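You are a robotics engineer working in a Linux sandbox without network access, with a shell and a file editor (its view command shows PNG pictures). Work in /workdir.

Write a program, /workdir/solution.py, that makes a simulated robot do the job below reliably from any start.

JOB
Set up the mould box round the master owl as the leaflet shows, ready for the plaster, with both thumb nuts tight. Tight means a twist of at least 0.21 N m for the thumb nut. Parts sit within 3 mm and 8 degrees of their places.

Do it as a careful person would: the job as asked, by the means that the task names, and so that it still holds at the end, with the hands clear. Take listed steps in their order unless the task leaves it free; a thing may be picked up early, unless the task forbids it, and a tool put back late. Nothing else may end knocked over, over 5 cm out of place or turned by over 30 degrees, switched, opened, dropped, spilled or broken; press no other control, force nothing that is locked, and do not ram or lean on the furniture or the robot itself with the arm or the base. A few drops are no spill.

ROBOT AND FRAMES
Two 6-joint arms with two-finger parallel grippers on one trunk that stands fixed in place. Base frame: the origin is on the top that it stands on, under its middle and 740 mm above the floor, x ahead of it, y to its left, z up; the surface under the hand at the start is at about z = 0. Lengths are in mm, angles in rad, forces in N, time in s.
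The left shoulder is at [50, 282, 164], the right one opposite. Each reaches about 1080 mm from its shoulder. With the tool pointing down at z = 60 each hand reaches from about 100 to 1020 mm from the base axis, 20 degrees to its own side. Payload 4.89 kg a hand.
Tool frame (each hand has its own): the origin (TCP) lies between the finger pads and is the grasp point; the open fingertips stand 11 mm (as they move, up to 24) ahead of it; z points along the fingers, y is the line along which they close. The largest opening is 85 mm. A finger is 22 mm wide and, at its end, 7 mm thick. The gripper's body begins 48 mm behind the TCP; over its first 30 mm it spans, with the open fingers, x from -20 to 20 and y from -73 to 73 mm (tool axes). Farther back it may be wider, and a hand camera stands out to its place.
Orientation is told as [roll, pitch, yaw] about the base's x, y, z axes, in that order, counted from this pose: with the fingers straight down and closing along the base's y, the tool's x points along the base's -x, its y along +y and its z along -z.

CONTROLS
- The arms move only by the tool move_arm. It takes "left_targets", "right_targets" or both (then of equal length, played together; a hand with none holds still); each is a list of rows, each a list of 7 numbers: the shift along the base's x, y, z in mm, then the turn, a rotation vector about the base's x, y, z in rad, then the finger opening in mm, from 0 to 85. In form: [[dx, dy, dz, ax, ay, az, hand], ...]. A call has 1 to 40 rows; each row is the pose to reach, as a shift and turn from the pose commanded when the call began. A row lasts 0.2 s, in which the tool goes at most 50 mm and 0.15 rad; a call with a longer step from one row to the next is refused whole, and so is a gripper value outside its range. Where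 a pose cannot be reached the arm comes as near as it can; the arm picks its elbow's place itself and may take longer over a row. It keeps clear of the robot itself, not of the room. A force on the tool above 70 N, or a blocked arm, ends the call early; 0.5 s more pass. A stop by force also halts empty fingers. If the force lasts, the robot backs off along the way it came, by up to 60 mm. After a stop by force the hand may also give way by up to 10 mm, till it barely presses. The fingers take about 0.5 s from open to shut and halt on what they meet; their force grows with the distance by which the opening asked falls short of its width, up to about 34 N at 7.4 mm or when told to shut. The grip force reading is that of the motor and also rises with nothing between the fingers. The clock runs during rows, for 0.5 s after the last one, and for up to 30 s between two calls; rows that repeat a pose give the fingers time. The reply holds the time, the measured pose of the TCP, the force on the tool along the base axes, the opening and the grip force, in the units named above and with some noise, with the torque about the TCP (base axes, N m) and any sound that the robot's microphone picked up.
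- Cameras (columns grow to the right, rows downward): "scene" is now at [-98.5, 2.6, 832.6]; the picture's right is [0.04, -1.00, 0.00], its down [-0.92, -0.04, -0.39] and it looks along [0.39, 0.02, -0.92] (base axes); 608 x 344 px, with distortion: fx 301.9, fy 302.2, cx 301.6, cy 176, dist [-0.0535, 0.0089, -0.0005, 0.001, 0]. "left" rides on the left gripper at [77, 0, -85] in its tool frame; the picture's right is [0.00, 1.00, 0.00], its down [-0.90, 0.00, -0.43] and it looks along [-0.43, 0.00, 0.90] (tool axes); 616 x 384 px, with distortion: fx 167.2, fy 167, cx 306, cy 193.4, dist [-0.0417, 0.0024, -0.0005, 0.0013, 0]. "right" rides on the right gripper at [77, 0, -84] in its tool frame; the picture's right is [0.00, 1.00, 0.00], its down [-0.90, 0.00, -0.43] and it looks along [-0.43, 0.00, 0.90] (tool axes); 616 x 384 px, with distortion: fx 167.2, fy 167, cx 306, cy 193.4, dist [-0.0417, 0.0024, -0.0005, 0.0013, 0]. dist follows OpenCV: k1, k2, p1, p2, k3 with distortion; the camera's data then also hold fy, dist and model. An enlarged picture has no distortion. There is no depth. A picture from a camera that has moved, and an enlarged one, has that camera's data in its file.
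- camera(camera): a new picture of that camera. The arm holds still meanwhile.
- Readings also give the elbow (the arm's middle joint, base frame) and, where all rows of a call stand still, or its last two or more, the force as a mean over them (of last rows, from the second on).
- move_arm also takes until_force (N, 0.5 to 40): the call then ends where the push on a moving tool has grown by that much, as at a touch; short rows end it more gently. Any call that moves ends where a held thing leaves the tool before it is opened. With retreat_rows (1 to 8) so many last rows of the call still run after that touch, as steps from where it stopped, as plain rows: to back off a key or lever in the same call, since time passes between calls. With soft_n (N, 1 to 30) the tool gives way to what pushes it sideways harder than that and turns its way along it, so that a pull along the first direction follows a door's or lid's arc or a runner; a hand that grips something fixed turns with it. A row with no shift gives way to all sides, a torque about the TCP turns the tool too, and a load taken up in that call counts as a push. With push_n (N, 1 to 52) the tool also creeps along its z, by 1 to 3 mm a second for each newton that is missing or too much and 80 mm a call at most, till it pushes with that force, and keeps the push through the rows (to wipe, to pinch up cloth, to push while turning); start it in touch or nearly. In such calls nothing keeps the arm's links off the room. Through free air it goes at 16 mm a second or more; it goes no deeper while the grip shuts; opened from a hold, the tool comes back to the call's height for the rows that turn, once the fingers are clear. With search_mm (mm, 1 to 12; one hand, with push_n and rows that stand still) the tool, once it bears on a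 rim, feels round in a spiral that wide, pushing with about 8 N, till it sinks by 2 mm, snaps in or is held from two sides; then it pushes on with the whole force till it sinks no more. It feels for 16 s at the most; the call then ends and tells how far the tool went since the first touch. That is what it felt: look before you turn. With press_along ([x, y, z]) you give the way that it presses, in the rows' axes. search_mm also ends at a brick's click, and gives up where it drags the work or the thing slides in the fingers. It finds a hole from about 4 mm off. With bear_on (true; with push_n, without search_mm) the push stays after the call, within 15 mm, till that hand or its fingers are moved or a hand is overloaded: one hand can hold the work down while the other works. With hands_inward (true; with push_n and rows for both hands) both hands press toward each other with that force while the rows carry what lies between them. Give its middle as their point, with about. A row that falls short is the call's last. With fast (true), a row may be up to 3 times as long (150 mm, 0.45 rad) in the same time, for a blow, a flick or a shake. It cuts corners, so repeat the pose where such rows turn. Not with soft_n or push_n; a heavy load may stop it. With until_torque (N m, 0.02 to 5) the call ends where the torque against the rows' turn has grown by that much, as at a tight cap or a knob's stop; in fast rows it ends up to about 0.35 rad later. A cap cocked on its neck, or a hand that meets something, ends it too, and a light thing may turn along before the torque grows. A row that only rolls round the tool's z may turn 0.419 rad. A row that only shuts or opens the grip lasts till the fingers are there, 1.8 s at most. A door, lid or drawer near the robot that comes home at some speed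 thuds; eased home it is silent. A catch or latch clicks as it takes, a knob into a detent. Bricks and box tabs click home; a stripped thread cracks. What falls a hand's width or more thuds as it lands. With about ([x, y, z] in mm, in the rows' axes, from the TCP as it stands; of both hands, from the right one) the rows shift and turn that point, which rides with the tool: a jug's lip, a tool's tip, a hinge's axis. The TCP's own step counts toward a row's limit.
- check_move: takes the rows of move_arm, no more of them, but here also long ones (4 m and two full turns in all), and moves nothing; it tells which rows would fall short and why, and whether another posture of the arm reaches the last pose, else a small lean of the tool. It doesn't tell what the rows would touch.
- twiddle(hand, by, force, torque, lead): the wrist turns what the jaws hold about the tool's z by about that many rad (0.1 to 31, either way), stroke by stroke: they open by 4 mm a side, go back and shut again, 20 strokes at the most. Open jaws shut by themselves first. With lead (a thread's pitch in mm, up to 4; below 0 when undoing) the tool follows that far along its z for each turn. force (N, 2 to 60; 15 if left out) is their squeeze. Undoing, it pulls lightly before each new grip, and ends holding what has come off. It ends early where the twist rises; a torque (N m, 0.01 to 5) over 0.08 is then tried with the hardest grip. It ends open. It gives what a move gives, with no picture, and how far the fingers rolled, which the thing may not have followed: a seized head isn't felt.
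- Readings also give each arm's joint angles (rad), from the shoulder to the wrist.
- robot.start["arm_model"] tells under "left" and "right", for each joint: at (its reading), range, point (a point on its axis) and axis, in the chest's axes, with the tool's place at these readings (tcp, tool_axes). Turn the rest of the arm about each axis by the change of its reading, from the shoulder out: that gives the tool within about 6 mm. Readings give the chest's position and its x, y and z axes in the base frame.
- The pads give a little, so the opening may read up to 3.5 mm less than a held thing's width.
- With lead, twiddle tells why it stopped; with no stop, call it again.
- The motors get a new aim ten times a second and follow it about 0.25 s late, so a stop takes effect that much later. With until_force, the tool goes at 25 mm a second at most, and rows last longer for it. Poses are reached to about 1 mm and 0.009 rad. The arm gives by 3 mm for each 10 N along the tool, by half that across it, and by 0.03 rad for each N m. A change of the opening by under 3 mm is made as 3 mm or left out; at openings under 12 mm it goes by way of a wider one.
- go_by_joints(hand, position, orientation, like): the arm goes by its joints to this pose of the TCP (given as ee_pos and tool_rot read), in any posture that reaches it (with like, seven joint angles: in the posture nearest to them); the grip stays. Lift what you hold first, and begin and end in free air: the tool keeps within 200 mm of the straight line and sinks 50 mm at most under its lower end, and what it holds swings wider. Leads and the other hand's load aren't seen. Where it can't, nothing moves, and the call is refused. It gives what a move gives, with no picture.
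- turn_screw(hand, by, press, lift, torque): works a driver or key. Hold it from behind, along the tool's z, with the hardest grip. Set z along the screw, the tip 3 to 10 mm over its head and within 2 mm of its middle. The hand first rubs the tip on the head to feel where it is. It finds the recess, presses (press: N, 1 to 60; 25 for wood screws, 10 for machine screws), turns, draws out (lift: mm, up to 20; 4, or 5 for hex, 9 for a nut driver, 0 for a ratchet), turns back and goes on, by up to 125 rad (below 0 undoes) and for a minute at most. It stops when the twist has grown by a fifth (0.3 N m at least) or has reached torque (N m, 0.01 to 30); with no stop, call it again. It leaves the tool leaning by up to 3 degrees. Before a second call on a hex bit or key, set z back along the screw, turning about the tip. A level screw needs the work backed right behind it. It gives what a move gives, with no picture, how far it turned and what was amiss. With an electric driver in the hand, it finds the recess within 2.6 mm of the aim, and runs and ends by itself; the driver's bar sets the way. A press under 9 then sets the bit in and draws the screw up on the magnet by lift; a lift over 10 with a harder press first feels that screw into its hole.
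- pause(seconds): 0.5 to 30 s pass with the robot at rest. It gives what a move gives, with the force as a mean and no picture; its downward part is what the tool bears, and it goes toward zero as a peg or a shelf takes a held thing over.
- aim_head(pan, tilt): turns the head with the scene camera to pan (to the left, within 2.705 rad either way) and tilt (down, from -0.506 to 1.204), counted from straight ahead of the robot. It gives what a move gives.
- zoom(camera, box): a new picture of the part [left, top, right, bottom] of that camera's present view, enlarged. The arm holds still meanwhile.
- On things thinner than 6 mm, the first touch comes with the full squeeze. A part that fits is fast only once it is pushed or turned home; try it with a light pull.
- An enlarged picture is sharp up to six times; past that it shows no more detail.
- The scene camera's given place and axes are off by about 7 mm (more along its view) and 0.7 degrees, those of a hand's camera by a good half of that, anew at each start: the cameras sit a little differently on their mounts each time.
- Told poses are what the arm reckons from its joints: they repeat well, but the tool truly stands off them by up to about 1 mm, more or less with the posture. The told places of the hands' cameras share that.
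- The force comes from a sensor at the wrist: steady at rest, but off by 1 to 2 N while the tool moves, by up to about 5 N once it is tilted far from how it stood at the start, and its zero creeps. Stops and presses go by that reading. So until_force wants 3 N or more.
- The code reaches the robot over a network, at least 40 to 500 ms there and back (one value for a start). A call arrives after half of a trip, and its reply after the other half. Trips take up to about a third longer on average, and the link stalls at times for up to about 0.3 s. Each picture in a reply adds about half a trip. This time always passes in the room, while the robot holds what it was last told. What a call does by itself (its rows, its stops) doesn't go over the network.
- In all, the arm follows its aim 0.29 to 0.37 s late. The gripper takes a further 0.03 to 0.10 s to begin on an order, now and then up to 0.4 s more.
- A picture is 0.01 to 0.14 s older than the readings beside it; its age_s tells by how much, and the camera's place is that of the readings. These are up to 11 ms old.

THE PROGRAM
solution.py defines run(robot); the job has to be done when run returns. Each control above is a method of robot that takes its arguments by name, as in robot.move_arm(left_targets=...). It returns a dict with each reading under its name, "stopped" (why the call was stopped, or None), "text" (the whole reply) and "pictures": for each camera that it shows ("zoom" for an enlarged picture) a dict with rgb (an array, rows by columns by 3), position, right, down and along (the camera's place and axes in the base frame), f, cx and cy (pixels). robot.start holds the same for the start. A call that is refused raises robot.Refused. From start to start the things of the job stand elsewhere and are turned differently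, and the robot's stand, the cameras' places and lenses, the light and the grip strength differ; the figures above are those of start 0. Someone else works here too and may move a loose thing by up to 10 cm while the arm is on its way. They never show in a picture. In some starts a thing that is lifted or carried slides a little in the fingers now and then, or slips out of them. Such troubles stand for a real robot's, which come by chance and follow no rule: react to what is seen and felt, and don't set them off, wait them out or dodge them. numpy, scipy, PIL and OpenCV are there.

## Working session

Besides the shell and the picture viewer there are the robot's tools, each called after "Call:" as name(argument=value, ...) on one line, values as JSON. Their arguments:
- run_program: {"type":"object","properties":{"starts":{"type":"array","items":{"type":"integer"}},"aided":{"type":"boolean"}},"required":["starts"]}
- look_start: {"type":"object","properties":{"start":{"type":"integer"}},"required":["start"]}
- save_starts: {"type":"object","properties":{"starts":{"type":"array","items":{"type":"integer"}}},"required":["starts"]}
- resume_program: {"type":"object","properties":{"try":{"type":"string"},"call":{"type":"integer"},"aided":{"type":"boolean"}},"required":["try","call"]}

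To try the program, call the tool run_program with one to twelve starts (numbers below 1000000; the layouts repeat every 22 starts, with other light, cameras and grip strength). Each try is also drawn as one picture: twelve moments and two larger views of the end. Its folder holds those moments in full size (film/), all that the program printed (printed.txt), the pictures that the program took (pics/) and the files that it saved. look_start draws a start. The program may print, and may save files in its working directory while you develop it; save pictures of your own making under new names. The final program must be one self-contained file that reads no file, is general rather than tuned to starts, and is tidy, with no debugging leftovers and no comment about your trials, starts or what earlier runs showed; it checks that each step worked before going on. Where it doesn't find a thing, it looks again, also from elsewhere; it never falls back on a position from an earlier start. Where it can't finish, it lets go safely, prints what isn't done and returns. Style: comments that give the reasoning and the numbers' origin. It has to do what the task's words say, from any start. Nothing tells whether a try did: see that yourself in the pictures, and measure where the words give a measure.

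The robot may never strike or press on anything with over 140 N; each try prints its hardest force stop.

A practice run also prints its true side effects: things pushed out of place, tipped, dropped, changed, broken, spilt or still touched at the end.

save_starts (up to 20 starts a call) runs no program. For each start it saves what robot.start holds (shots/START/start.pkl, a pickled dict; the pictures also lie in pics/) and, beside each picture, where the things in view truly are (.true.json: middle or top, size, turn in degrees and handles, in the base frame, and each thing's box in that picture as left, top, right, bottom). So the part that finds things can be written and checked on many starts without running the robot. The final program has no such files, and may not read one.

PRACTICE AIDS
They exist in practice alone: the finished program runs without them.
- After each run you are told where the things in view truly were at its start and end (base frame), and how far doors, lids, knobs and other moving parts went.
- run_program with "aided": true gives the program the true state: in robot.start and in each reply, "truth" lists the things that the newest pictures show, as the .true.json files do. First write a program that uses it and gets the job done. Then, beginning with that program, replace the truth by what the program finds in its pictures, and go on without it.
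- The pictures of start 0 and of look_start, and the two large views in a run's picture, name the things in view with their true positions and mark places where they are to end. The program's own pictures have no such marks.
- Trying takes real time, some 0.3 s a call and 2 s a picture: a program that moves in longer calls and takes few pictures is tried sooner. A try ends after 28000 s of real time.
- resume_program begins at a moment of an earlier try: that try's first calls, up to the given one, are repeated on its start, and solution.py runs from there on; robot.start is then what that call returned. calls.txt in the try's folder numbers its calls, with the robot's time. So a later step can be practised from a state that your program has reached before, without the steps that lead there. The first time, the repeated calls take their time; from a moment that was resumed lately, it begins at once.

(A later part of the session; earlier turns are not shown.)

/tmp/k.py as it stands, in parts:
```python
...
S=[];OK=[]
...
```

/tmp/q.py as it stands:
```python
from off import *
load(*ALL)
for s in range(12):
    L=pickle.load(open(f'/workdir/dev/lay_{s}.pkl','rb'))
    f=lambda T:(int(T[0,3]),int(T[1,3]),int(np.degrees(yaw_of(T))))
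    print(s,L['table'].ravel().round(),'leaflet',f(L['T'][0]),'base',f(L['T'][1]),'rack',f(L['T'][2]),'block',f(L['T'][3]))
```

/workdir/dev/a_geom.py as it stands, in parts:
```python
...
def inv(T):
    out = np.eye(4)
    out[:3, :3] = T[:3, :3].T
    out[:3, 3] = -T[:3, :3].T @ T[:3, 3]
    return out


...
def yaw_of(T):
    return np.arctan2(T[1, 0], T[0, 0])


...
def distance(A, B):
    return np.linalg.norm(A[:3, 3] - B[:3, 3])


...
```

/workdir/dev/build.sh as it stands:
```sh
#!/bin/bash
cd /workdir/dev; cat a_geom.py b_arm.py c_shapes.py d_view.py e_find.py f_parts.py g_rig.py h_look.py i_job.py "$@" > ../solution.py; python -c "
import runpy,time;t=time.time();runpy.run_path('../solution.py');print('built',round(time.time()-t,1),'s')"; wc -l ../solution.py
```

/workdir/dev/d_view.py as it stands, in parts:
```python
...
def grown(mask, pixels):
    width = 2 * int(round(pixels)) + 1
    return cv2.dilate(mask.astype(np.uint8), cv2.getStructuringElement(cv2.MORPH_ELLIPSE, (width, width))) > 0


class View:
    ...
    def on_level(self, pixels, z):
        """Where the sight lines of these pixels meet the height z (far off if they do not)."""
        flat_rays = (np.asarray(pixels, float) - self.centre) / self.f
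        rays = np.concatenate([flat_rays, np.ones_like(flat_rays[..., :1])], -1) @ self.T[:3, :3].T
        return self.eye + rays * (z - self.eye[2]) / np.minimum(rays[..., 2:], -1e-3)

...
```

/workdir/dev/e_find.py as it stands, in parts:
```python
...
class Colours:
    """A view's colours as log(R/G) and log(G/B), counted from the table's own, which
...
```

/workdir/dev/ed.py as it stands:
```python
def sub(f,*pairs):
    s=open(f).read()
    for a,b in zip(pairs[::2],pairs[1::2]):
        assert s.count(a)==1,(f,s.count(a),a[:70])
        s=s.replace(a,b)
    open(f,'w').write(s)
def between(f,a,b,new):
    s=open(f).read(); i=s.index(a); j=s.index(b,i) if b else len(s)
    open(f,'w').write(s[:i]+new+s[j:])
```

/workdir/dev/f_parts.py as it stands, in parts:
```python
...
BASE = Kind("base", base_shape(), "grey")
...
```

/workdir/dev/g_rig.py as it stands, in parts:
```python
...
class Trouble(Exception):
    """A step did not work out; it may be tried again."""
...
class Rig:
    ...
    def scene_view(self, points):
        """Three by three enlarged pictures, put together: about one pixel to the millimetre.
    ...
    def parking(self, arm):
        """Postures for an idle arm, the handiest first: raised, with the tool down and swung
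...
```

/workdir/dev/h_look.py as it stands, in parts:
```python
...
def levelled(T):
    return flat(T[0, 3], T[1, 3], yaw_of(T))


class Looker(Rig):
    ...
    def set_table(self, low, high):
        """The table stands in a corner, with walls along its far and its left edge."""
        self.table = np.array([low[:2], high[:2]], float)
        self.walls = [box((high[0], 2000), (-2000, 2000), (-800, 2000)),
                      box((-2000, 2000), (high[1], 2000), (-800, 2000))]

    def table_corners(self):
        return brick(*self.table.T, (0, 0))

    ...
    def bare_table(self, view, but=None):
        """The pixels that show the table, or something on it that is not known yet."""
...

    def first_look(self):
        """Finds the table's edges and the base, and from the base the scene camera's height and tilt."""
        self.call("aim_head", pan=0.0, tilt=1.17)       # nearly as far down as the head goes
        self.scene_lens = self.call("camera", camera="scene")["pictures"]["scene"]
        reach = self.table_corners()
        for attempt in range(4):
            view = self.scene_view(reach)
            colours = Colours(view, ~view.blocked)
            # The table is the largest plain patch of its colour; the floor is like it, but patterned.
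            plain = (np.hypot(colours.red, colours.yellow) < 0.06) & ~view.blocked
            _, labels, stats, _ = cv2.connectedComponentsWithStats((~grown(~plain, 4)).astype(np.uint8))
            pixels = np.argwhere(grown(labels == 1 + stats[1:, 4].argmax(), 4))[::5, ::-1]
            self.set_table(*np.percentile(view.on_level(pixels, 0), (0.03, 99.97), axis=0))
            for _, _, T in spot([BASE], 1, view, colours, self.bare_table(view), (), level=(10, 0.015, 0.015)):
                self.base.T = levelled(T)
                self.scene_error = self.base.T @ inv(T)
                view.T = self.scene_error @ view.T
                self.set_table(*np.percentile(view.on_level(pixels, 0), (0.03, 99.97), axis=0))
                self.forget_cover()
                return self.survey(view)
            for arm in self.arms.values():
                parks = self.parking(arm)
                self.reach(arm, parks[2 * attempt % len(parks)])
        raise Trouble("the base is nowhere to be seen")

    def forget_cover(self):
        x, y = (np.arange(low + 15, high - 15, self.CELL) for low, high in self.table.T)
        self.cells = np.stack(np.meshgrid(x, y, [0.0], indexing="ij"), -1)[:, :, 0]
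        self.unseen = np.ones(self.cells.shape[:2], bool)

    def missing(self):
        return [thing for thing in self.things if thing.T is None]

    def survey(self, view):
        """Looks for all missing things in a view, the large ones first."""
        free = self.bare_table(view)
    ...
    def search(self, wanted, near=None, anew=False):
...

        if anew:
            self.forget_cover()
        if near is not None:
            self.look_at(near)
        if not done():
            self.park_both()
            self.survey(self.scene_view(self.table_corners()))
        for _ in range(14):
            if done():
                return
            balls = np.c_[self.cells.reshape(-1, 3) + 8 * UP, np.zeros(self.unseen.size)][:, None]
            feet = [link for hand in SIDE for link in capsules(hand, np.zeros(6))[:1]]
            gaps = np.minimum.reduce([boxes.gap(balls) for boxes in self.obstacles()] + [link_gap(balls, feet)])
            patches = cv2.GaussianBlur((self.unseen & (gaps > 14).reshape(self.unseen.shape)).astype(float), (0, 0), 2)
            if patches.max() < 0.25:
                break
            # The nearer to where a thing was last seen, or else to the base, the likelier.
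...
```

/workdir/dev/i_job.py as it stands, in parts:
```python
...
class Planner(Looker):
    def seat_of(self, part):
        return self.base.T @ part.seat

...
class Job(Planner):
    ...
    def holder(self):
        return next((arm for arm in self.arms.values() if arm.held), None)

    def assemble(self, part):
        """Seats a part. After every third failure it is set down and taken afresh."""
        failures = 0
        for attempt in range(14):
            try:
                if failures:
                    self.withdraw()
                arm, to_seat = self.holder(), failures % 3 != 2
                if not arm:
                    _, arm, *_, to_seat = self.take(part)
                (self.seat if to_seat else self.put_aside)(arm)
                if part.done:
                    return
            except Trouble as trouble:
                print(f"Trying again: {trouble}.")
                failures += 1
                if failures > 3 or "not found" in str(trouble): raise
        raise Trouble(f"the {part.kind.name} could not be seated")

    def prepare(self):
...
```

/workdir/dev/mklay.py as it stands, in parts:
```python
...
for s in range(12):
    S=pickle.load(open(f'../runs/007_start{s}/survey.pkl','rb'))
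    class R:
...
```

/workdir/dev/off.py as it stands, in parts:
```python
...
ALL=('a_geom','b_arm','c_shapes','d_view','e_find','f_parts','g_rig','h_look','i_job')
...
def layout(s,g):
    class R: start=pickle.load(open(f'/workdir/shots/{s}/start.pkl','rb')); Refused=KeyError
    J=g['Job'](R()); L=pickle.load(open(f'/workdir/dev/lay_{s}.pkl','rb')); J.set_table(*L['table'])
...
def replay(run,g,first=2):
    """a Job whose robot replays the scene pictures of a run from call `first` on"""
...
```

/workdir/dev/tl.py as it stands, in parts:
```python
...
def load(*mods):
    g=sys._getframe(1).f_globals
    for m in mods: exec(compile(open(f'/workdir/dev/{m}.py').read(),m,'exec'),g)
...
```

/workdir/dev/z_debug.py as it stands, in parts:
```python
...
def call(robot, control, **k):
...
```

```bash
cd /workdir/dev; PYTHONPATH=.:$PYTHONPATH python /tmp/q.py; cat tl.py; python -c "
import json;d=json.load(open('/workdir/shots/0/pics/000_scene.true.json'));print(d.keys());print([t for t in d['things']][:3])"
```

```text
0 [ -76. -552.  745.  647.] leaflet (513, -11, -93) base (301, 74, -94) rack (273, 350, -114) block (441, -194, 90)
import pickle,sys,glob,time
from PIL import Image
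def load(*mods):
    g=sys._getframe(1).f_globals
    for m in mods: exec(compile(open(f'/workdir/dev/{m}.py').read(),m,'exec'),g)
def sheet(ims,cols,path='/tmp/a.png',sc=1):
    import numpy as np,cv2
    h=max(i.shape[0] for i in ims);w=max(i.shape[1] for i in ims);rows=(len(ims)+cols-1)//cols
    W=np.zeros((h*rows,w*cols,3),np.uint8)
    for k,i in enumerate(ims): W[k//cols*h:k//cols*h+i.shape[0],k%cols*w:k%cols*w+i.shape[1]]=i
    Image.fromarray(cv2.resize(W,None,fx=sc,fy=sc,interpolation=cv2.INTER_AREA)).save(path)
def dots(im,uv,c=(255,0,255)):
    import numpy as np,cv2
    for u in uv: cv2.circle(im,tuple(int(round(x*8)) for x in np.clip(u,-1e4,1e4)),6,c,-1,cv2.LINE_AA,3)
def dview(run,call):
    """the saved debug view of a call; needs a_geom..d_view loaded in the caller"""
    import numpy as np,cv2
    g=sys._getframe(1).f_globals
    f=sorted(glob.glob(f'/workdir/runs/{run}*/d{call:03d}_*.pkl'))[0]; d=pickle.load(open(f,'rb'))
    v=g['View'](cv2.imdecode(d['png'],1)[...,::-1].copy(),d['T'],d['f'],d['centre']+0.5)
    v.blocked=np.unpackbits(d['blocked'])[:v.blocked.size].reshape(v.blocked.shape)>0
    return v,d
dict_keys(['time_s', 'things'])
[{'name': 'mould base', 'centre': [301.0, 74.0, 57.0], 'size': [240.0, 156.0, 114.0], 'yaw': -94.0, 'tilt': 0, 'foot_top_z': [0.0, 114.0], 'box': [243, 133, 328, 191]}, {'name': 'long mould board', 'centre': [295.0, 342.0, 41.0], 'size': [190.0, 8.0, 70.0], 'yaw': -115.0, 'tilt': 0, 'foot_top_z': [6.0, 76.0], 'box': [167, 135, 226, 173]}, {'name': 'short mould board', 'centre': [212.0, 380.0, 37.0], 'size': [140.0, 8.0, 62.0], 'yaw': -115.0, 'tilt': 0, 'foot_top_z': [6.0, 68.0], 'box': [155, 165, 203, 196]}]Traceback (most recent call last):
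  File "/tmp/q.py", line 6, in <module>
    print(s,L['table'].ravel().round(),'leaflet',f(L['T'][0]),'base',f(L['T'][1]),'rack',f(L['T'][2]),'block',f(L['T'][3]))
                                                                                         ~^^^^^^^^^^^
  File "/tmp/q.py", line 5, in <lambda>
    f=lambda T:(int(T[0,3]),int(T[1,3]),int(np.degrees(yaw_of(T))))
                    ~^^^^^
TypeError: 'NoneType' object is not subscriptable
```

```bash
cd /workdir/dev; cat > fl.py <<'EOF'
from off import *
load(*ALL)
_spot=spot; Q={}
def spot(kinds,*a,**k):
    r=_spot(kinds,*a,**k)
    if r: Q[kinds[0].name]=round(float(r[-1][0]),2)
    return r
f=lambda T:T is not None and (int(T[0,3]),int(T[1,3]),int(np.degrees(yaw_of(T))))
def show(n,J):
    Q.clear(); J.first_look()
    print(n,J.table.ravel().round(),'leaflet',f(J.leaflet.T),'base',f(J.base.T),{k[:5]:v for k,v in Q.items() if v<.8 or k=='leaflet'},'missing',[t.kind.name for t in J.missing()],flush=True)
for a in sys.argv[1:]:
    if '_' in a: show(a,replay(a,globals())); continue
    s=int(a); S=pickle.load(open(f'../runs/007_start{s}/survey.pkl','rb'))
    class R:
        start=pickle.load(open(f'/workdir/shots/{s}/start.pkl','rb')); Refused=KeyError; n=0
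        def aim_head(self,**k): return {}
        def camera(self,**k): return dict(pictures=dict(scene=S['wide']))
        def zoom(self,**k): self.n+=1; return dict(pictures=dict(zoom=S['zooms'][(self.n-1)%9]))
    show(s,Job(R()))
EOF
time python fl.py 0 1 2 3 4 5 6 7 8 9 10 11
```

```text
0 [ -77. -561.  744.  637.] leaflet (511, -24, -93) base (300, 63, -94) {'leafl': 0.83, 'owl': 0.77} missing ['claw']
1 [-113. -496.  704.  696.] leaflet (478, 75, -93) base (262, 100, -84) {'leafl': 0.82, 'clay ': 0.74} missing ['rack', 'stud', 'long board', 'long board', 'short board', 'short board']
2 [ -72. -636.  746.  556.] leaflet (538, -7, -89) base (313, -45, -105) {'leafl': 0.86, 'clay ': 0.55, 'thumb': 0.69} missing ['plug']
3 [ -78. -578.  739.  644.] leaflet (479, 54, -90) base (335, 27, -87) {'leafl': 0.82, 'rack': 0.76} missing ['thumb nut']
4 [-138. -607.  694.  587.] leaflet (444, 7, -92) base (271, 17, -84) {'leafl': 0.82} missing ['claw', 'claw']
5 [ -73. -627.  746.  596.] leaflet (523, 0, -89) base (360, -2, -66) {'leafl': 0.82, 'claw': 0.65, 'thumb': 0.73} missing []
6 [-138. -679.  734.  548.] leaflet (517, -36, -91) base (320, -34, -95) {'leafl': 0.85, 'owl': 0.79, 'thumb': 0.61} missing ['clay half', 'plug']
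7 [ -69. -546.  748.  645.] leaflet (518, 81, -87) base (155, 95, 90) {'leafl': 0.69} missing ['claw', 'thumb nut', 'thumb nut']
8 [ -76. -598.  740.  534.] leaflet (496, 91, -95) base (302, -56, -90) {'leafl': 0.86, 'clay ': 0.63} missing ['owl', 'plug', 'stud', 'claw']
9 [ -68. -643.  748.  550.] leaflet (525, -97, -91) base (326, -28, -90) {'leafl': 0.83} missing ['stud', 'stud', 'claw']
10 [-126. -653.  737.  539.] leaflet (500, -124, -89) base (321, -33, -81) {'leafl': 0.81, 'clay ': 0.76} missing ['stud', 'claw', 'claw']
11 [ -72. -537.  746.  656.] leaflet (520, 93, -90) base (209, 90, 175) {'leafl': 0.83} missing ['clay half', 'plug']
real	0m49.892s
user	0m48.474s
sys	0m2.133s
```

```bash
cd /workdir/dev; cat > /tmp/p.py <<'EOF'
from ed import *
between('h_look.py', '    def first_look(self):', '    def forget_cover', '''    def first_look(self):
        """Finds the table, the base and the leaflet, which is in the arms' way.
        Until it has them, the arms move only between parks, which are higher than the leaflet."""
        self.call("aim_head", pan=0.0, tilt=1.17)       # nearly as far down as the head goes
        self.scene_lens = self.call("camera", camera="scene")["pictures"]["scene"]
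        reach = self.table_corners()
        for attempt in range(4):
            view = self.scene_view(reach)
            if self.base.T is not None or self.find_table(view):
                self.survey(view)
            if self.leaflet.T is not None:
                return
            for arm in self.arms.values():
                parks = self.parking(arm)
                self.reach(arm, parks[2 * attempt % len(parks)])
        if self.base.T is None:
            raise Trouble("the base is nowhere to be seen")

    def find_table(self, view):
        """Finds the table's edges and the base, and from the base the scene camera's height and tilt."""
        colours = Colours(view, ~view.blocked)
        # The table is the largest plain patch of its colour; the floor is like it, but patterned.
        plain = (np.hypot(colours.red, colours.yellow) < 0.06) & ~view.blocked
        _, labels, stats, _ = cv2.connectedComponentsWithStats((~grown(~plain, 4)).astype(np.uint8))
        pixels = np.argwhere(grown(labels == 1 + stats[1:, 4].argmax(), 4))[::5, ::-1]
        self.set_table(*np.percentile(view.on_level(pixels, 0), (0.03, 99.97), axis=0))
        for _, _, T in spot([BASE], 1, view, colours, self.bare_table(view), (), level=(10, 0.015, 0.015)):
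            self.base.T = levelled(T)
            self.scene_error = self.base.T @ inv(T)
            view.T = self.scene_error @ view.T
            self.set_table(*np.percentile(view.on_level(pixels, 0), (0.03, 99.97), axis=0))
            self.forget_cover()
        return self.base.T is not None

''')
sub('i_job.py', '''        for attempt in range(14):
            try:''', '''        for _ in range(14):
            try:''', '''                if failures > 3 or "not found" in str(trouble): raise
        raise Trouble(f"the {part.kind.name} could not be seated")
''', '''        # A part that is all but seated and cannot be got at any more does not hinder the later steps.
        if self.holder() or part.T is None or distance(part.T, self.seat_of(part)) > 4:
            raise Trouble(f"the {part.kind.name} could not be seated")
''')
EOF
PYTHONPATH=.:$PYTHONPATH python /tmp/p.py; python fl.py 7; ./build.sh z_debug.py
```

```text
7 [ -69. -546.  748.  645.] leaflet (518, 81, -87) base (155, 95, 90) {'leafl': 0.69} missing ['claw', 'thumb nut', 'thumb nut']
built 0.5 s
1968 ../solution.py
```

Call:
run_program(starts=[7,22,23,24,25,26,27,30], aided=true)

```text
start 7: the program ran to its end; ended at 530 s after 416 calls; force stops 0; side effects: none; picture: runs/021_start7/film.png
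truly, at the start (base frame, mm): mould base middle [151.0, 96.0, 57.0], turned 91.0 degrees; long mould board middle [413.0, 276.0, 41.0], turned -80.0 degrees; short mould board middle [322.0, 260.0, 37.0], turned -80.0 degrees; long mould board middle [458.0, 284.0, 41.0], turned -80.0 degrees; short mould board middle [367.0, 268.0, 37.0], turned -80.0 degrees; clay bed half middle [67.0, -132.0, 8.0], turned 110.0 degrees; clay bed half middle [347.0, -196.0, 8.0], turned -123.0 degrees; master owl middle [434.0, 30.0, 19.0], turned 133.0 degrees; pouring plug middle [326.0, 3.0, 13.0], turned 146.0 degrees; register stud middle [455.0, -66.0, 12.0], turned 123.0 degrees; register stud middle [258.0, -309.0, 12.0], turned 164.0 degrees; register stud middle [386.0, -43.0, 12.0], turned -89.0 degrees; clamp claw middle [89.0, -279.0, 9.0], turned -148.0 degrees; clamp claw middle [505.0, -372.0, 9.0], turned -100.0 degrees; mould leaflet middle [610.0, 86.0, 133.0], turned -88.0 degrees; stud block middle [442.0, -195.0, 8.0], turned -90.0 degrees
truly, at the end (base frame, mm): mould base middle [151.0, 102.0, 57.0], turned 91.0 degrees; long mould board middle [413.0, 276.0, 41.0], turned -80.0 degrees; short mould board middle [322.0, 260.0, 37.0], turned -80.0 degrees; long mould board middle [458.0, 284.0, 41.0], turned -80.0 degrees; short mould board middle [367.0, 268.0, 37.0], turned -80.0 degrees; clay bed half middle [174.0, 102.0, 30.0], turned 91.0 degrees; clay bed half middle [129.0, 101.0, 30.0], turned 91.0 degrees; master owl middle [152.0, 91.0, 41.0], turned 89.0 degrees; pouring plug middle [287.0, 191.0, 11.0], turned -56.0 degrees; register stud middle [455.0, -66.0, 12.0], turned 123.0 degrees; register stud middle [258.0, -309.0, 12.0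], turned 164.0 degrees; register stud middle [386.0, -43.0, 12.0], turned -89.0 degrees; clamp claw middle [89.0, -279.0, 9.0], turned -148.0 degrees; clamp claw middle [505.0, -372.0, 9.0], turned -100.0 degrees; board rack middle [390.0, 272.0, 9.0], turned -80.0 degrees
Trying again: the plug slipped out of the hand.
Trying again: the plug does not go in.
Trying again: the plug cannot be made out in the hand.
Trying again: the plug does not go in.
Trying again: the plug cannot be made out in the hand.
Trying again: the plug does not stay put.
Trying again: the plug does not go in.
Trying again: the left arm did not get there: None.
Trying again: the plug cannot be made out in the hand.
Trying again: the left arm did not get there: None.
Trying again: the plug cannot be made out in the hand.
Trying again: the plug cannot be made out in the hand.
Trying again: the plug cannot be made out in the hand.
Stopped: the plug could not be seated.
Not in place: plug, stud, stud, stud, stud, long board, long board, short board, short board, claw, claw, thumb nut, thumb nut.
[416] END 530 s xxx.............

start 22: the program ran to its end; ended at 1106 s after 467 calls; force stops 0; side effects: none; picture: runs/021_start22/film.png
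truly, at the start (base frame, mm): mould base middle [301.0, 74.0, 57.0], turned -94.0 degrees; long mould board middle [295.0, 342.0, 41.0], turned -115.0 degrees; long mould board middle [337.0, 322.0, 41.0], turned -115.0 degrees; short mould board middle [253.0, 361.0, 37.0], turned -115.0 degrees; clay bed half middle [216.0, -210.0, 8.0], turned -83.0 degrees; clay bed half middle [285.0, -185.0, 8.0], turned -89.0 degrees; master owl middle [355.0, -113.0, 19.0], turned 82.0 degrees; pouring plug middle [445.0, 65.0, 13.0], turned 127.0 degrees; register stud middle [40.0, -158.0, 12.0], turned -24.0 degrees; register stud middle [502.0, -321.0, 12.0], turned -68.0 degrees; register stud middle [376.0, -366.0, 12.0], turned 93.0 degrees; register stud middle [467.0, -50.0, 12.0], turned -55.0 degrees; clamp claw middle [77.0, -210.0, 9.0], turned -37.0 degrees; thumb nut middle [98.0, 123.0, 9.0], turned -179.0 degrees; thumb nut middle [164.0, 154.0, 9.0], turned 176.0 degrees; mould leaflet middle [608.0, -18.0, 133.0], turned -94.0 degrees
truly, at the end (base frame, mm): mould base middle [300.0, 75.0, 57.0], turned -94.0 degrees; long mould board middle [250.0, 78.0, 49.0], turned -94.0 degrees; short mould board middle [306.0, 149.0, 53.0], turned 176.0 degrees; long mould board middle [350.0, 71.0, 49.0], turned -94.0 degrees; short mould board middle [295.0, 1.0, 53.0], turned 176.0 degrees; clay bed half middle [278.0, 76.0, 30.0], turned -94.0 degrees; clay bed half middle [323.0, 73.0, 30.0], turned -95.0 degrees; master owl middle [301.0, 87.0, 41.0], turned -94.0 degrees; pouring plug middle [297.0, 24.0, 35.0], turned -95.0 degrees; register stud middle [338.0, 126.0, 40.0], turned -120.0 degrees; register stud middle [330.0, 22.0, 40.0], turned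 -14.0 degrees; register stud middle [272.0, 131.0, 40.0], turned -62.0 degrees; clamp claw middle [307.0, 163.0, 87.0], turned 86.0 degrees; clamp claw middle [294.0, -15.0, 87.0], turned -94.0 degrees; thumb nut middle [294.0, -23.0, 104.0], turned -179.0 degrees; thumb nut middle [307.0, 172.0, 104.0], turned 175.0 degrees
The mould box is set up, with both thumb nuts tight.
[467] END 1106 s xxxxxxxxxxxxxxxx

start 23: the program ran to its end; ended at 918 s after 453 calls; force stops 0; side effects: none; picture: runs/021_start23/film.png
truly, at the start (base frame, mm): mould base middle [253.0, 99.0, 57.0], turned -85.0 degrees; long mould board middle [327.0, 341.0, 41.0], turned -74.0 degrees; short mould board middle [239.0, 315.0, 37.0], turned -74.0 degrees; long mould board middle [372.0, 353.0, 41.0], turned -74.0 degrees; short mould board middle [283.0, 328.0, 37.0], turned -74.0 degrees; clay bed half middle [110.0, -84.0, 8.0], turned 14.0 degrees; clay bed half middle [116.0, -242.0, 8.0], turned 36.0 degrees; master owl middle [389.0, 139.0, 19.0], turned 80.0 degrees; pouring plug middle [116.0, 10.0, 13.0], turned -150.0 degrees; register stud middle [246.0, -399.0, 12.0], turned 30.0 degrees; register stud middle [405.0, -13.0, 12.0], turned 44.0 degrees; clamp claw middle [334.0, -255.0, 9.0], turned -110.0 degrees; clamp claw middle [300.0, -349.0, 9.0], turned -99.0 degrees; thumb nut middle [104.0, 216.0, 9.0], turned -66.0 degrees; thumb nut middle [34.0, 171.0, 9.0], turned 21.0 degrees; mould leaflet middle [564.0, 68.0, 133.0], turned -94.0 degrees
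truly, at the end (base frame, mm): mould base middle [252.0, 98.0, 57.0], turned -85.0 degrees; long mould board middle [202.0, 94.0, 49.0], turned -85.0 degrees; short mould board middle [245.0, 172.0, 53.0], turned -175.0 degrees; long mould board middle [301.0, 102.0, 49.0], turned -85.0 degrees; short mould board middle [257.0, 24.0, 53.0], turned -175.0 degrees; clay bed half middle [229.0, 97.0, 30.0], turned -85.0 degrees; clay bed half middle [275.0, 100.0, 30.0], turned -85.0 degrees; master owl middle [251.0, 109.0, 41.0], turned -84.0 degrees; pouring plug middle [256.0, 48.0, 35.0], turned -85.0 degrees; register stud middle [281.0, 155.0, 40.0], turned -125.0 degrees; register stud middle [223.0, 46.0, 40.0], turned 175.0 degrees; register stud middle [289.0, 51.0, 40.0], turned 48.0 degrees; register stud middle [214.0, 149.0, 40.0], turned 51.0 degrees; clamp claw middle [260.0, 9.0, 87.0], turned -85.0 degrees; clamp claw middle [244.0, 187.0, 87.0], turned 95.0 degrees; thumb nut middle [260.0, 0.0, 104.0], turned -106.0 degrees
Trying again: no free way was found.
Trying again: no free way was found.
Trying again: no free way was found.
Trying again: no free way was found.
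Trying again: no free way was found.
Trying again: no free way was found.
Trying again: no free way was found.
The mould box is set up, with both thumb nuts tight.
[453] END 918 s xxxxxxxxxxxxxxxx

start 24: the program ran to its end; ended at 887 s after 463 calls; force stops 0; side effects: none; picture: runs/021_start24/film.png
truly, at the start (base frame, mm): mould base middle [312.0, -56.0, 57.0], turned -106.0 degrees; long mould board middle [300.0, 219.0, 41.0], turned -75.0 degrees; short mould board middle [211.0, 195.0, 37.0], turned -75.0 degrees; long mould board middle [344.0, 231.0, 41.0], turned -75.0 degrees; short mould board middle [255.0, 207.0, 37.0], turned -75.0 degrees; clay bed half middle [247.0, -370.0, 8.0], turned -179.0 degrees; clay bed half middle [38.0, -216.0, 8.0], turned 67.0 degrees; master owl middle [362.0, -250.0, 19.0], turned -90.0 degrees; pouring plug middle [343.0, -552.0, 13.0], turned -39.0 degrees; register stud middle [196.0, -225.0, 12.0], turned 31.0 degrees; register stud middle [281.0, -283.0, 12.0], turned 160.0 degrees; register stud middle [325.0, -424.0, 12.0], turned -20.0 degrees; register stud middle [544.0, -415.0, 12.0], turned 170.0 degrees; clamp claw middle [376.0, -372.0, 9.0], turned -149.0 degrees; clamp claw middle [395.0, -464.0, 9.0], turned -92.0 degrees; thumb nut middle [415.0, 142.0, 9.0], turned -109.0 degrees
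truly, at the end (base frame, mm): mould base middle [311.0, -56.0, 57.0], turned -106.0 degrees; long mould board middle [263.0, -42.0, 49.0], turned -106.0 degrees; short mould board middle [332.0, 15.0, 53.0], turned 164.0 degrees; long mould board middle [359.0, -70.0, 49.0], turned -106.0 degrees; short mould board middle [290.0, -127.0, 53.0], turned -16.0 degrees; clay bed half middle [289.0, -50.0, 30.0], turned -106.0 degrees; clay bed half middle [333.0, -62.0, 30.0], turned -106.0 degrees; master owl middle [313.0, -45.0, 41.0], turned -107.0 degrees; pouring plug middle [297.0, -104.0, 35.0], turned -106.0 degrees; register stud middle [295.0, 5.0, 40.0], turned -160.0 degrees; register stud middle [265.0, -95.0, 40.0], turned -119.0 degrees; register stud middle [329.0, -113.0, 40.0], turned -178.0 degrees; clamp claw middle [335.0, 30.0, 87.0], turned 74.0 degrees; clamp claw middle [286.0, -141.0, 87.0], turned -106.0 degrees; thumb nut middle [338.0, 38.0, 104.0], turned -127.0 degrees; thumb nut middle [284.0, -150.0, 104.0], turned -68.0 degrees
Trying again: the hand did not get down to the clay half.
Trying again: the right arm would come too near the robot itself.
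The mould box is set up, with both thumb nuts tight.
[463] END 887 s xxxxxxxxxxxxxxxx

start 25: the program ran to its end; ended at 1451 s after 789 calls; force stops 0; side effects: none; picture: runs/021_start25/film.png
truly, at the start (base frame, mm): mould base middle [340.0, 30.0, 57.0], turned -87.0 degrees; long mould board middle [321.0, 330.0, 41.0], turned -70.0 degrees; short mould board middle [235.0, 298.0, 37.0], turned -70.0 degrees; long mould board middle [364.0, 346.0, 41.0], turned -70.0 degrees; short mould board middle [278.0, 314.0, 37.0], turned -70.0 degrees; clay bed half middle [117.0, -96.0, 8.0], turned -80.0 degrees; clay bed half middle [283.0, -200.0, 8.0], turned -79.0 degrees; master owl middle [363.0, -187.0, 19.0], turned -77.0 degrees; pouring plug middle [205.0, -210.0, 13.0], turned 123.0 degrees; register stud middle [221.0, -260.0, 12.0], turned 94.0 degrees; register stud middle [381.0, -407.0, 12.0], turned 175.0 degrees; register stud middle [364.0, -310.0, 12.0], turned 152.0 degrees; clamp claw middle [488.0, -342.0, 9.0], turned 49.0 degrees; clamp claw middle [238.0, -319.0, 9.0], turned 92.0 degrees; thumb nut middle [195.0, 163.0, 9.0], turned 110.0 degrees; mould leaflet middle [579.0, 57.0, 133.0], turned -90.0 degrees
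truly, at the end (base frame, mm): mould base middle [340.0, 30.0, 57.0], turned -87.0 degrees; long mould board middle [290.0, 28.0, 49.0], turned -87.0 degrees; short mould board middle [336.0, 104.0, 53.0], turned 3.0 degrees; long mould board middle [390.0, 33.0, 49.0], turned -87.0 degrees; short mould board middle [344.0, -44.0, 53.0], turned -177.0 degrees; clay bed half middle [317.0, 29.0, 30.0], turned -87.0 degrees; clay bed half middle [363.0, 31.0, 30.0], turned -88.0 degrees; master owl middle [340.0, 43.0, 41.0], turned -88.0 degrees; pouring plug middle [342.0, -20.0, 35.0], turned -87.0 degrees; register stud middle [371.0, 85.0, 40.0], turned -41.0 degrees; register stud middle [309.0, -21.0, 40.0], turned 145.0 degrees; clamp claw middle [345.0, -59.0, 87.0], turned -88.0 degrees; clamp claw middle [336.0, 119.0, 87.0], turned 92.0 degrees; thumb nut middle [344.0, -68.0, 104.0], turned 72.0 degrees; thumb nut middle [335.0, 128.0, 104.0], turned -139.0 degrees
Trying again: the long board slipped out of the hand.
Trying again: the long board does not stay put.
Trying again: the long board does not stay put.
Trying again: the long board does not stay put.
Trying again: the left arm would come too near the robot itself.
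The mould box is set up, with both thumb nuts tight.
[789] END 1451 s xxxxxxxxxxxxxxxx

start 26: the program ran to its end; ended at 1094 s after 481 calls; force stops 0; side effects: none; picture: runs/021_start26/film.png
truly, at the start (base frame, mm): mould base middle [271.0, 27.0, 57.0], turned -84.0 degrees; long mould board middle [269.0, 279.0, 41.0], turned -65.0 degrees; short mould board middle [186.0, 240.0, 37.0], turned -65.0 degrees; long mould board middle [311.0, 298.0, 41.0], turned -65.0 degrees; short mould board middle [228.0, 260.0, 37.0], turned -65.0 degrees; clay bed half middle [95.0, -136.0, 8.0], turned -38.0 degrees; clay bed half middle [232.0, -296.0, 8.0], turned -99.0 degrees; master owl middle [292.0, -161.0, 19.0], turned -108.0 degrees; pouring plug middle [312.0, -304.0, 13.0], turned -91.0 degrees; register stud middle [466.0, -289.0, 12.0], turned 25.0 degrees; register stud middle [362.0, -128.0, 12.0], turned -143.0 degrees; register stud middle [567.0, -252.0, 12.0], turned -155.0 degrees; clamp claw middle [231.0, -453.0, 9.0], turned -170.0 degrees; thumb nut middle [86.0, 63.0, 9.0], turned 47.0 degrees; thumb nut middle [-12.0, 237.0, 9.0], turned -18.0 degrees; mould leaflet middle [539.0, 14.0, 133.0], turned -93.0 degrees
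truly, at the end (base frame, mm): mould base middle [270.0, 27.0, 57.0], turned -84.0 degrees; long mould board middle [220.0, 22.0, 49.0], turned -85.0 degrees; short mould board middle [263.0, 100.0, 53.0], turned 5.0 degrees; long mould board middle [320.0, 31.0, 49.0], turned -85.0 degrees; short mould board middle [277.0, -47.0, 53.0], turned 6.0 degrees; clay bed half middle [247.0, 25.0, 30.0], turned -85.0 degrees; clay bed half middle [293.0, 29.0, 30.0], turned -84.0 degrees; master owl middle [268.0, 39.0, 41.0], turned -84.0 degrees; pouring plug middle [275.0, -24.0, 35.0], turned -84.0 degrees; register stud middle [242.0, -26.0, 40.0], turned 85.0 degrees; register stud middle [232.0, 77.0, 40.0], turned -140.0 degrees; register stud middle [297.0, 83.0, 40.0], turned 13.0 degrees; clamp claw middle [261.0, 115.0, 87.0], turned 96.0 degrees; clamp claw middle [279.0, -62.0, 87.0], turned -84.0 degrees; thumb nut middle [279.0, -71.0, 104.0], turned -44.0 degrees; thumb nut middle [260.0, 124.0, 104.0], turned -46.0 degrees
The mould box is set up, with both thumb nuts tight.
[481] END 1094 s xxxxxxxxxxxxxxxx

start 27: the program ran to its end; ended at 284 s after 213 calls; force stops 0; side effects: none; picture: runs/021_start27/film.png
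truly, at the start (base frame, mm): mould base middle [359.0, -1.0, 57.0], turned -67.0 degrees; long mould board middle [440.0, 308.0, 41.0], turned -68.0 degrees; short mould board middle [354.0, 273.0, 37.0], turned -68.0 degrees; long mould board middle [482.0, 325.0, 41.0], turned -68.0 degrees; short mould board middle [397.0, 291.0, 37.0], turned -68.0 degrees; clay bed half middle [21.0, -153.0, 8.0], turned 149.0 degrees; clay bed half middle [143.0, -19.0, 8.0], turned -99.0 degrees; master owl middle [266.0, -226.0, 19.0], turned 16.0 degrees; register stud middle [255.0, -361.0, 12.0], turned -179.0 degrees; register stud middle [521.0, -323.0, 12.0], turned -86.0 degrees; register stud middle [349.0, -304.0, 12.0], turned 119.0 degrees; register stud middle [511.0, -248.0, 12.0], turned 36.0 degrees; clamp claw middle [-5.0, -261.0, 9.0], turned -54.0 degrees; clamp claw middle [350.0, -386.0, 9.0], turned 119.0 degrees; thumb nut middle [74.0, 53.0, 9.0], turned -111.0 degrees; thumb nut middle [108.0, 112.0, 9.0], turned 19.0 degrees
truly, at the end (base frame, mm): mould base middle [359.0, -1.0, 57.0], turned -67.0 degrees; long mould board middle [440.0, 308.0, 41.0], turned -68.0 degrees; short mould board middle [354.0, 273.0, 37.0], turned -68.0 degrees; long mould board middle [482.0, 325.0, 41.0], turned -68.0 degrees; short mould board middle [397.0, 291.0, 37.0], turned -68.0 degrees; clay bed half middle [338.0, -10.0, 30.0], turned -67.0 degrees; clay bed half middle [380.0, 7.0, 30.0], turned -67.0 degrees; master owl middle [355.0, 9.0, 41.0], turned -67.0 degrees; pouring plug middle [379.0, -48.0, 35.0], turned -67.0 degrees; register stud middle [255.0, -361.0, 12.0], turned -179.0 degrees; register stud middle [521.0, -323.0, 12.0],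 turned -86.0 degrees; register stud middle [349.0, -304.0, 12.0], turned 120.0 degrees; register stud middle [368.0, 61.0, 40.0], turned 6.0 degrees; clamp claw middle [-5.0, -261.0, 9.0], turned -54.0 degrees; clamp claw middle [350.0, -386.0, 9.0], turned 119.0 degrees; thumb nut middle [74.0, 53.0, 9.0], turned -111.0 degrees
Trying again: the fingers closed to 0.0 mm on the owl.
Trying again: there is no free place for the stud.
Trying again: there is no free place for the stud.
Trying again: there is no free place for the stud.
Trying again: there is no free place for the stud.
Trying again: there is no free place for the stud.
Trying again: there is no free place for the stud.
Trying again: there is no free place for the stud.
Trying again: there is no free place for the stud.
Trying again: there is no free place for the stud.
Trying again: there is no free place for the stud.
Trying again: there is no free place for the stud.
Trying again: there is no free place for the stud.
Trying again: there is no free place for the stud.
Trying again: there is no free place for the stud.
Stopped: the stud could not be seated.
Not in place: stud, stud, stud, long board, long board, short board, short board, claw, claw, thumb nut, thumb nut.
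[213] END 284 s xxxxx...........

start 30: the program ran to its end; ended at 453 s after 265 calls; force stops 0; side effects: none; picture: runs/021_start30/film.png
truly, at the start (base frame, mm): mould base middle [306.0, -55.0, 57.0], turned -90.0 degrees; long mould board middle [389.0, 222.0, 41.0], turned -91.0 degrees; short mould board middle [297.0, 224.0, 37.0], turned -91.0 degrees; long mould board middle [435.0, 221.0, 41.0], turned -91.0 degrees; short mould board middle [343.0, 223.0, 37.0], turned -91.0 degrees; clay bed half middle [275.0, -285.0, 8.0], turned -99.0 degrees; clay bed half middle [75.0, -187.0, 8.0], turned 160.0 degrees; master owl middle [347.0, -422.0, 19.0], turned -176.0 degrees; pouring plug middle [170.0, -374.0, 13.0], turned 99.0 degrees; register stud middle [212.0, -390.0, 12.0], turned 4.0 degrees; register stud middle [430.0, -134.0, 12.0], turned -157.0 degrees; register stud middle [416.0, -3.0, 12.0], turned -93.0 degrees; register stud middle [614.0, -251.0, 12.0], turned -12.0 degrees; clamp claw middle [142.0, -3.0, 9.0], turned -135.0 degrees; clamp claw middle [177.0, -302.0, 9.0], turned 171.0 degrees; thumb nut middle [98.0, 64.0, 9.0], turned 102.0 degrees
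truly, at the end (base frame, mm): mould base middle [306.0, -55.0, 57.0], turned -90.0 degrees; long mould board middle [389.0, 222.0, 41.0], turned -91.0 degrees; short mould board middle [297.0, 224.0, 37.0], turned -91.0 degrees; long mould board middle [435.0, 221.0, 41.0], turned -91.0 degrees; short mould board middle [343.0, 223.0, 37.0], turned -91.0 degrees; clay bed half middle [284.0, -55.0, 30.0], turned -91.0 degrees; clay bed half middle [329.0, -55.0, 30.0], turned -90.0 degrees; master owl middle [305.0, -45.0, 41.0], turned -90.0 degrees; pouring plug middle [307.0, -106.0, 35.0], turned -90.0 degrees; register stud middle [227.0, -380.0, 12.0], turned 4.0 degrees; register stud middle [340.0, -106.0, 40.0], turned -58.0 degrees; register stud middle [274.0, -2.0, 40.0], turned -94.0 degrees; register stud middle [340.0, -1.0, 40.0], turned -9.0 degrees; clamp claw middle [142.0, -3.0, 9.0], turned -135.0 degrees; thumb nut middle [98.0, 64.0, 9.0], turned 102.0 degrees; thumb nut middle [92.0, 195.0, 9.0], turned 137.0 degrees
Trying again: there is no free place for the stud.
Trying again: there is no free place for the stud.
Trying again: there is no free place for the stud.
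Trying again: there is no free place for the stud.
Trying again: there is no free place for the stud.
Trying again: there is no free place for the stud.
Trying again: there is no free place for the stud.
Trying again: there is no free place for the stud.
Trying again: there is no free place for the stud.
Trying again: there is no free place for the stud.
Trying again: there is no free place for the stud.
Trying again: there is no free place for the stud.
Trying again: there is no free place for the stud.
Trying again: there is no free place for the stud.
Stopped: the stud could not be seated.
Not in place: stud, long board, long board, short board, short board, claw, claw, thumb nut, thumb nut.
[265] END 453 s xxxxxxx.........
```

```bash
cd /workdir/dev; cat lg.sh; grep -n "plan.*plug" ../runs/021_start7/log.txt | head -3; awk '/plan .* 3 plug/{f=1} f' ../runs/021_start7/log.txt | cut -c1-200 | head -50
```

```text
#!/bin/bash
# lg.sh RUN [from call] [to call]: the log, shortened
cat /workdir/runs/$1*/log.txt | awk -v a=${2:-0} -v b=${3:-99999} '{ if (match($1,/^\[[0-9]+$/)) n=substr($1,2)+0; if (n>=a && n<=b) print }' | sed "s/move_arm //; s/stopped in //; s/'until_force'/uf/; s/, 'press_along': \[0, 0, -1\]//; s/the \(left\|right\) tool went since the first touch/went/; s/ (\(left\|right\) hand)//; s/   */ /g" | cut -c1-${W:-200}
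60:[140 179s] plan 0.2s 3 plug [327.   2.  -0.] ('right', 'lean', 0.0, 'open', 41.4, 'park', [-0.45, 1.6], 'seat')
62:[143 182s] plan 0.2s 3 plug [326.   4.  -0.] ('right', 'lean', 0.0, 'open', 41.4, 'park', [-0.45, 1.6], 'seat')
71:[165 203s] plan 0.2s 3 plug [262.  -8.  -0.] ('left', 'lean', 0.0, 'open', 41.4, 'park', [-0.45, 1.6], 'seat')
[140 179s] plan 0.2s 3 plug [327.   2.  -0.] ('right', 'lean', 0.0, 'open', 41.4, 'park', [-0.45, 1.6], 'seat')
[143 182s]   sight plug (2.34 -1.50 -0.00 | -0 0 10) q 0.97
[143 182s] plan 0.2s 3 plug [326.   4.  -0.] ('right', 'lean', 0.0, 'open', 41.4, 'park', [-0.45, 1.6], 'seat')
[146 188s]      move_arm {'until_force': 5} z 41.90 F [-0.9, 0.6, 1.2] M [-0.1, -0.13, 0.02] w 42.2 | 
[147 190s]   grip 25.5 30.5 [-0.7, 0.6, 0.9]
[148 191s]      move_arm {} z 111.70 F [-0.5, 0.5, 0.5] M [-0.08, -0.07, 0.01] w 0.0 | stopped in row 5 (right hand): the held thing left the tool
[148 191s] TROUBLE the plug slipped out of the hand
[149 194s]      move_arm {'until_force': 15} z 161.50 F [-0.4, 0.8, 0.4] M [-0.13, -0.06, 0.0] w 0.0 | 
[149 194s] look_at [325.79   4.12   0.  ]
[152 196s] survey 0.1s found [] missing ['plug']
[165 203s] survey 0.6s found [('plug', 262, -8)] missing []
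[165 203s] plan 0.2s 3 plug [262.  -8.  -0.] ('left', 'lean', 0.0, 'open', 41.4, 'park', [-0.45, 1.6], 'seat')
[168 211s]   sight plug LOST q 0.00
[168 211s] look_at [262.    -8.28  -0.  ]
[171 214s] survey 0.2s found [('plug', 264, -9)] missing []
[171 214s] plan 0.2s 3 plug [264.  -9.  -0.] ('left', 'lean', 0.0, 'open', 41.4, 'park', [-0.45, 1.6], 'seat')
[174 217s]   sight plug (5.26 3.20 -0.00 | 0 0 -351) q 0.56
[174 217s] plan 0.2s 3 plug [260.  -4.  -0.] ('left', 'lean', 0.0, 'open', 34.4, 'park', [-0.45, 1.6], 'seat')
[177 223s]      move_arm {'until_force': 5} z 41.30 F [-0.3, 0.2, -0.4] M [-0.03, -0.04, -0.01] w 35.0 | 
[178 224s]   grip 26.2 30.7 [0.5, 0.1, 0.7]
[182 230s]   base (-1.73 -1.13 0.04 | -3 2 -2) z -0.05 e 0.90
[183 230s]   held (-5.94 0.91 -0.26 | -3 -157 7) e 0.43 w 26.2 off seat (-10.82 -0.52 41.12 | -3 157 -1)
[185 232s]   base (0.02 -0.25 0.08 | -0 0 -0) z 0.03 e 0.94
[186 232s]   held (-5.68 0.04 3.87 | -0 -171 6) e 0.51 w 26.2 off seat (-12.32 0.25 18.89 | 5 173 -4)
[187 234s]   lined up (-2.22 -0.57 18.81 | -1 8 -5)
[188 236s]      move_arm {'until_force': 5} z 82.10 F [-1.1, -2.7, -0.4] M [-0.29, -0.18, -0.03] w 25.8 | stopped in row 6 (left hand): TOUCH
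[190 238s]      move_arm {'until_force': 5} z 85.40 F [-0.7, -0.1, -0.9] M [-0.09, -0.18, -0.06] w 25.8 | stopped in row 2 (left hand): TOUCH
[192 241s]      move_arm {'until_force': 5} z 86.50 F [-1.1, -2.9, -2.1] M [-0.25, -0.21, -0.05] w 25.8 | stopped in row 4 (left hand): TOUCH
[194 244s]      move_arm {'until_force': 5} z 86.30 F [-1.0, -2.6, -1.2] M [-0.3, -0.18, -0.03] w 25.8 | stopped in row 4 (left hand): TOUCH
[196 246s]      move_arm {'until_force': 5} z 89.80 F [-0.7, 0.0, -0.9] M [-0.15, -0.2, -0.07] w 25.8 | stopped in row 3 (left hand): TOUCH
[198 249s]      move_arm {'until_force': 5} z 81.90 F [-0.6, 0.9, 0.3] M [-0.15, -0.13, -0.03] w 25.8 | stopped in row 7 (left hand): TOUCH
[200 252s]      move_arm {'until_force': 5} z 81.50 F [-0.3, 0.5, 0.5] M [-0.11, -0.13, -0.02] w 25.8 | stopped in row 4 (left hand): TOUCH
[202 255s]      move_arm {'until_force': 5} z 81.60 F [-0.6, 0.4, 0.2] M [-0.17, -0.17, -0.05] w 25.8 | stopped in row 4 (left hand): TOUCH
[204 258s]      move_arm {'until_force': 5} z 81.40 F [-0.7, 1.2, -0.2] M [-0.18, -0.15, -0.02] w 25.8 | stopped in row 4 (left hand): TOUCH
[206 260s]      move_arm {'until_force': 5} z 82.40 F [-0.9, -2.4, -1.6] M [-0.27, -0.18, -0.05] w 25.8 | stopped in row 4 (left hand): TOUCH
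[208 263s]      move_arm {'until_force': 5} z 81.50 F [-0.8, 0.7, 0.8] M [-0.16, -0.16, -0.03] w 25.8 | stopped in row 4 (left hand): TOUCH
[210 266s]      move_arm {'until_force': 5} z 81.40 F [-0.7, -2.8, -0.7] M [-0.3, -0.15, -0.02] w 25.8 | stopped in row 4 (left hand): TOUCH
[212 268s]      move_arm {'until_force': 5} z 81.60 F [-0.7, -2.9, -0.7] M [-0.25, -0.15, -0.04] w 25.8 | stopped in row 4 (left hand): TOUCH
[214 271s]      move_arm {'until_force': 5} z 81.40 F [-0.6, -2.9, -0.6] M [-0.24, -0.21, -0.05] w 25.8 | stopped in row 4 (left hand): TOUCH
[216 274s]      move_arm {'until_force': 5} z 81.60 F [-1.0, -0.2, -0.2] M [-0.05, -0.19, -0.06] w 25.8 | stopped in row 4 (left hand): TOUCH
[218 276s]      move_arm {'until_force': 5} z 81.60 F [-0.7, 0.8, 0.5] M [-0.15, -0.13, -0.03] w 25.8 | stopped in row 3 (left hand): TOUCH
[218 276s] TROUBLE the plug does not go in
[218 276s]   PECKS 16
[219 279s]      move_arm {'until_force': 15} z 131.50 F [-0.7, 0.5, -1.0] M [-0.03, -0.14, -0.03] w 25.8 | 
[219 279s] free place 0.6s [303.04 127.73   0.  ]
[222 283s] TROUBLE the plug cannot be made out in the hand
[222 283s]   held (0.00 -0.00 -0.00 | 0 0 0) e 0.37 w 25.8 off seat (-19.04 -150.80 27.73 | 4 -5 -529)
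[223 287s]      move_arm {'until_force': 15} z 147.90 F [-1.0, 1.1, 0.1] M [-0.18, -0.16, -0.08] w 25.8 | 
[226 290s]   base (0.66 0.28 0.03 | 0 0 -1) z 0.06 e 0.97
[227 290s]   held (-0.62 -0.42 -0.66 | 1 278 2) e 0.60 w 25.8 off seat (10.85 -0.10 45.20 | 6 -284 -4)
```

```bash
cd /workdir/dev; awk '/plan .* 8 long/{f=1} f' ../runs/021_start25/log.txt | cut -c1-200 | head -60
```

```text
[258 398s] plan 0.4s 8 long board [366. 345.   6.] ('left', 'lean', 0.0, 'open', 24, 'park', [-0.45, 1.6], 'seat')
[261 406s]   sight long board (-0.51 0.12 0.05 | -0 -0 -1) q 0.98
[261 406s] plan 0.4s 8 long board [366. 346.   6.] ('left', 'lean', 0.0, 'open', 24, 'park', [-0.45, 1.6], 'seat')
[264 413s]      move_arm {'until_force': 5} z 78.60 F [-0.2, 0.1, 0.5] M [-0.03, -0.03, 0.02] w 25.2 | 
[265 414s]   grip 8.0 30.8 [0.0, -0.1, 0.5]
[266 416s]      move_arm {} z 148.80 F [-0.2, 0.1, -0.6] M [-0.02, -0.02, 0.0] w 0.0 | stopped in row 5 (left hand): the held thing left the tool
[266 416s] TROUBLE the long board slipped out of the hand
[266 416s] look_at [365.2  346.16   0.  ]
[269 418s] survey 0.0s found [] missing ['long board']
[280 424s] survey 0.8s found [('long board', 370, 348)] missing []
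[280 424s] plan 0.3s 8 long board [370. 348.   0.] ('left', 'lean', 0.0, 'open', 24, 'park', [-0.45, 1.6], 'seat')
[283 434s]   sight long board LOST q 0.00
[283 434s] look_at [369.6  347.79   0.  ]
[286 437s] survey 0.0s found [] missing ['long board']
[297 443s] survey 0.7s found [('long board', 370, 348)] missing []
[297 443s] plan 0.3s 8 long board [370. 348.   0.] ('left', 'lean', 0.0, 'open', 24, 'park', [-0.45, 1.6], 'seat')
[300 453s]   sight long board LOST q 0.00
[300 453s] look_at [369.59 347.82   0.  ]
[303 456s] survey 0.0s found [] missing ['long board']
[314 462s] survey 0.7s found [('long board', 370, 348)] missing []
[314 462s] plan 0.3s 8 long board [370. 348.   0.] ('left', 'lean', 0.0, 'open', 24, 'park', [-0.45, 1.6], 'seat')
[317 472s]   sight long board LOST q 0.00
[317 472s] look_at [369.59 347.81   0.  ]
[320 475s] survey 0.0s found [] missing ['long board']
[331 481s] survey 0.7s found [('long board', 370, 348)] missing []
[331 481s] plan 0.3s 8 long board [370. 348.   0.] ('left', 'lean', 0.0, 'open', 24, 'park', [-0.45, 1.6], 'seat')
[334 491s]   sight long board LOST q 0.00
[334 491s] look_at [369.57 347.86   0.  ]
[337 494s] survey 0.0s found [] missing ['long board']
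[348 500s] survey 0.8s found [('long board', 370, 348)] missing []
[348 500s] plan 0.4s 8 long board [370. 348.   0.] ('left', 'lean', 0.0, 'open', 24, 'park', [-0.45, 1.6], 'seat')
[351 510s]   sight long board LOST q 0.00
[351 510s] look_at [369.59 347.79   0.  ]
[354 513s] survey 0.0s found [] missing ['long board']
[365 519s] survey 0.7s found [('long board', 370, 348)] missing []
[365 519s] plan 0.3s 8 long board [370. 348.   0.] ('left', 'lean', 0.0, 'open', 24, 'park', [-0.45, 1.6], 'seat')
[368 529s]   sight long board LOST q 0.00
[368 529s] TROUBLE the long board does not stay put
[369 533s]      move_arm {'until_force': 15} z 192.80 F [-0.4, -0.4, -0.2] M [0.06, -0.06, 0.02] w 23.9 | 
[369 533s] look_at [369.59 347.78   0.  ]
[372 535s] survey 0.0s found [] missing ['long board']
[383 540s] survey 0.7s found [('long board', 370, 348)] missing []
[383 540s] plan 0.4s 8 long board [370. 348.   0.] ('left', 'lean', 0.0, 'open', 24, 'park', [-0.45, 1.6], 'seat')
[386 551s]   sight long board LOST q 0.00
[386 551s] look_at [369.61 347.75   0.  ]
[389 554s] survey 0.0s found [] missing ['long board']
[400 559s] survey 0.8s found [('long board', 370, 348)] missing []
[400 559s] plan 0.4s 8 long board [370. 348.   0.] ('left', 'lean', 0.0, 'open', 24, 'park', [-0.45, 1.6], 'seat')
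[403 570s]   sight long board LOST q 0.00
[403 570s] look_at [369.6  347.77   0.  ]
[406 573s] survey 0.0s found [] missing ['long board']
[417 578s] survey 0.7s found [('long board', 370, 348)] missing []
[417 578s] plan 0.3s 8 long board [370. 348.   0.] ('left', 'lean', 0.0, 'open', 24, 'park', [-0.45, 1.6], 'seat')
[420 589s]   sight long board LOST q 0.00
[420 589s] look_at [369.6 347.8   0. ]
[423 592s] survey 0.0s found [] missing ['long board']
[434 597s] survey 0.7s found [('long board', 370, 348)] missing []
[434 597s] plan 0.3s 8 long board [370. 348.   0.] ('left', 'lean', 0.0, 'open', 24, 'park', [-0.45, 1.6], 'seat')
[437 608s]   sight long board LOST q 0.00
[437 608s] look_at [369.58 347.83   0.  ]
```

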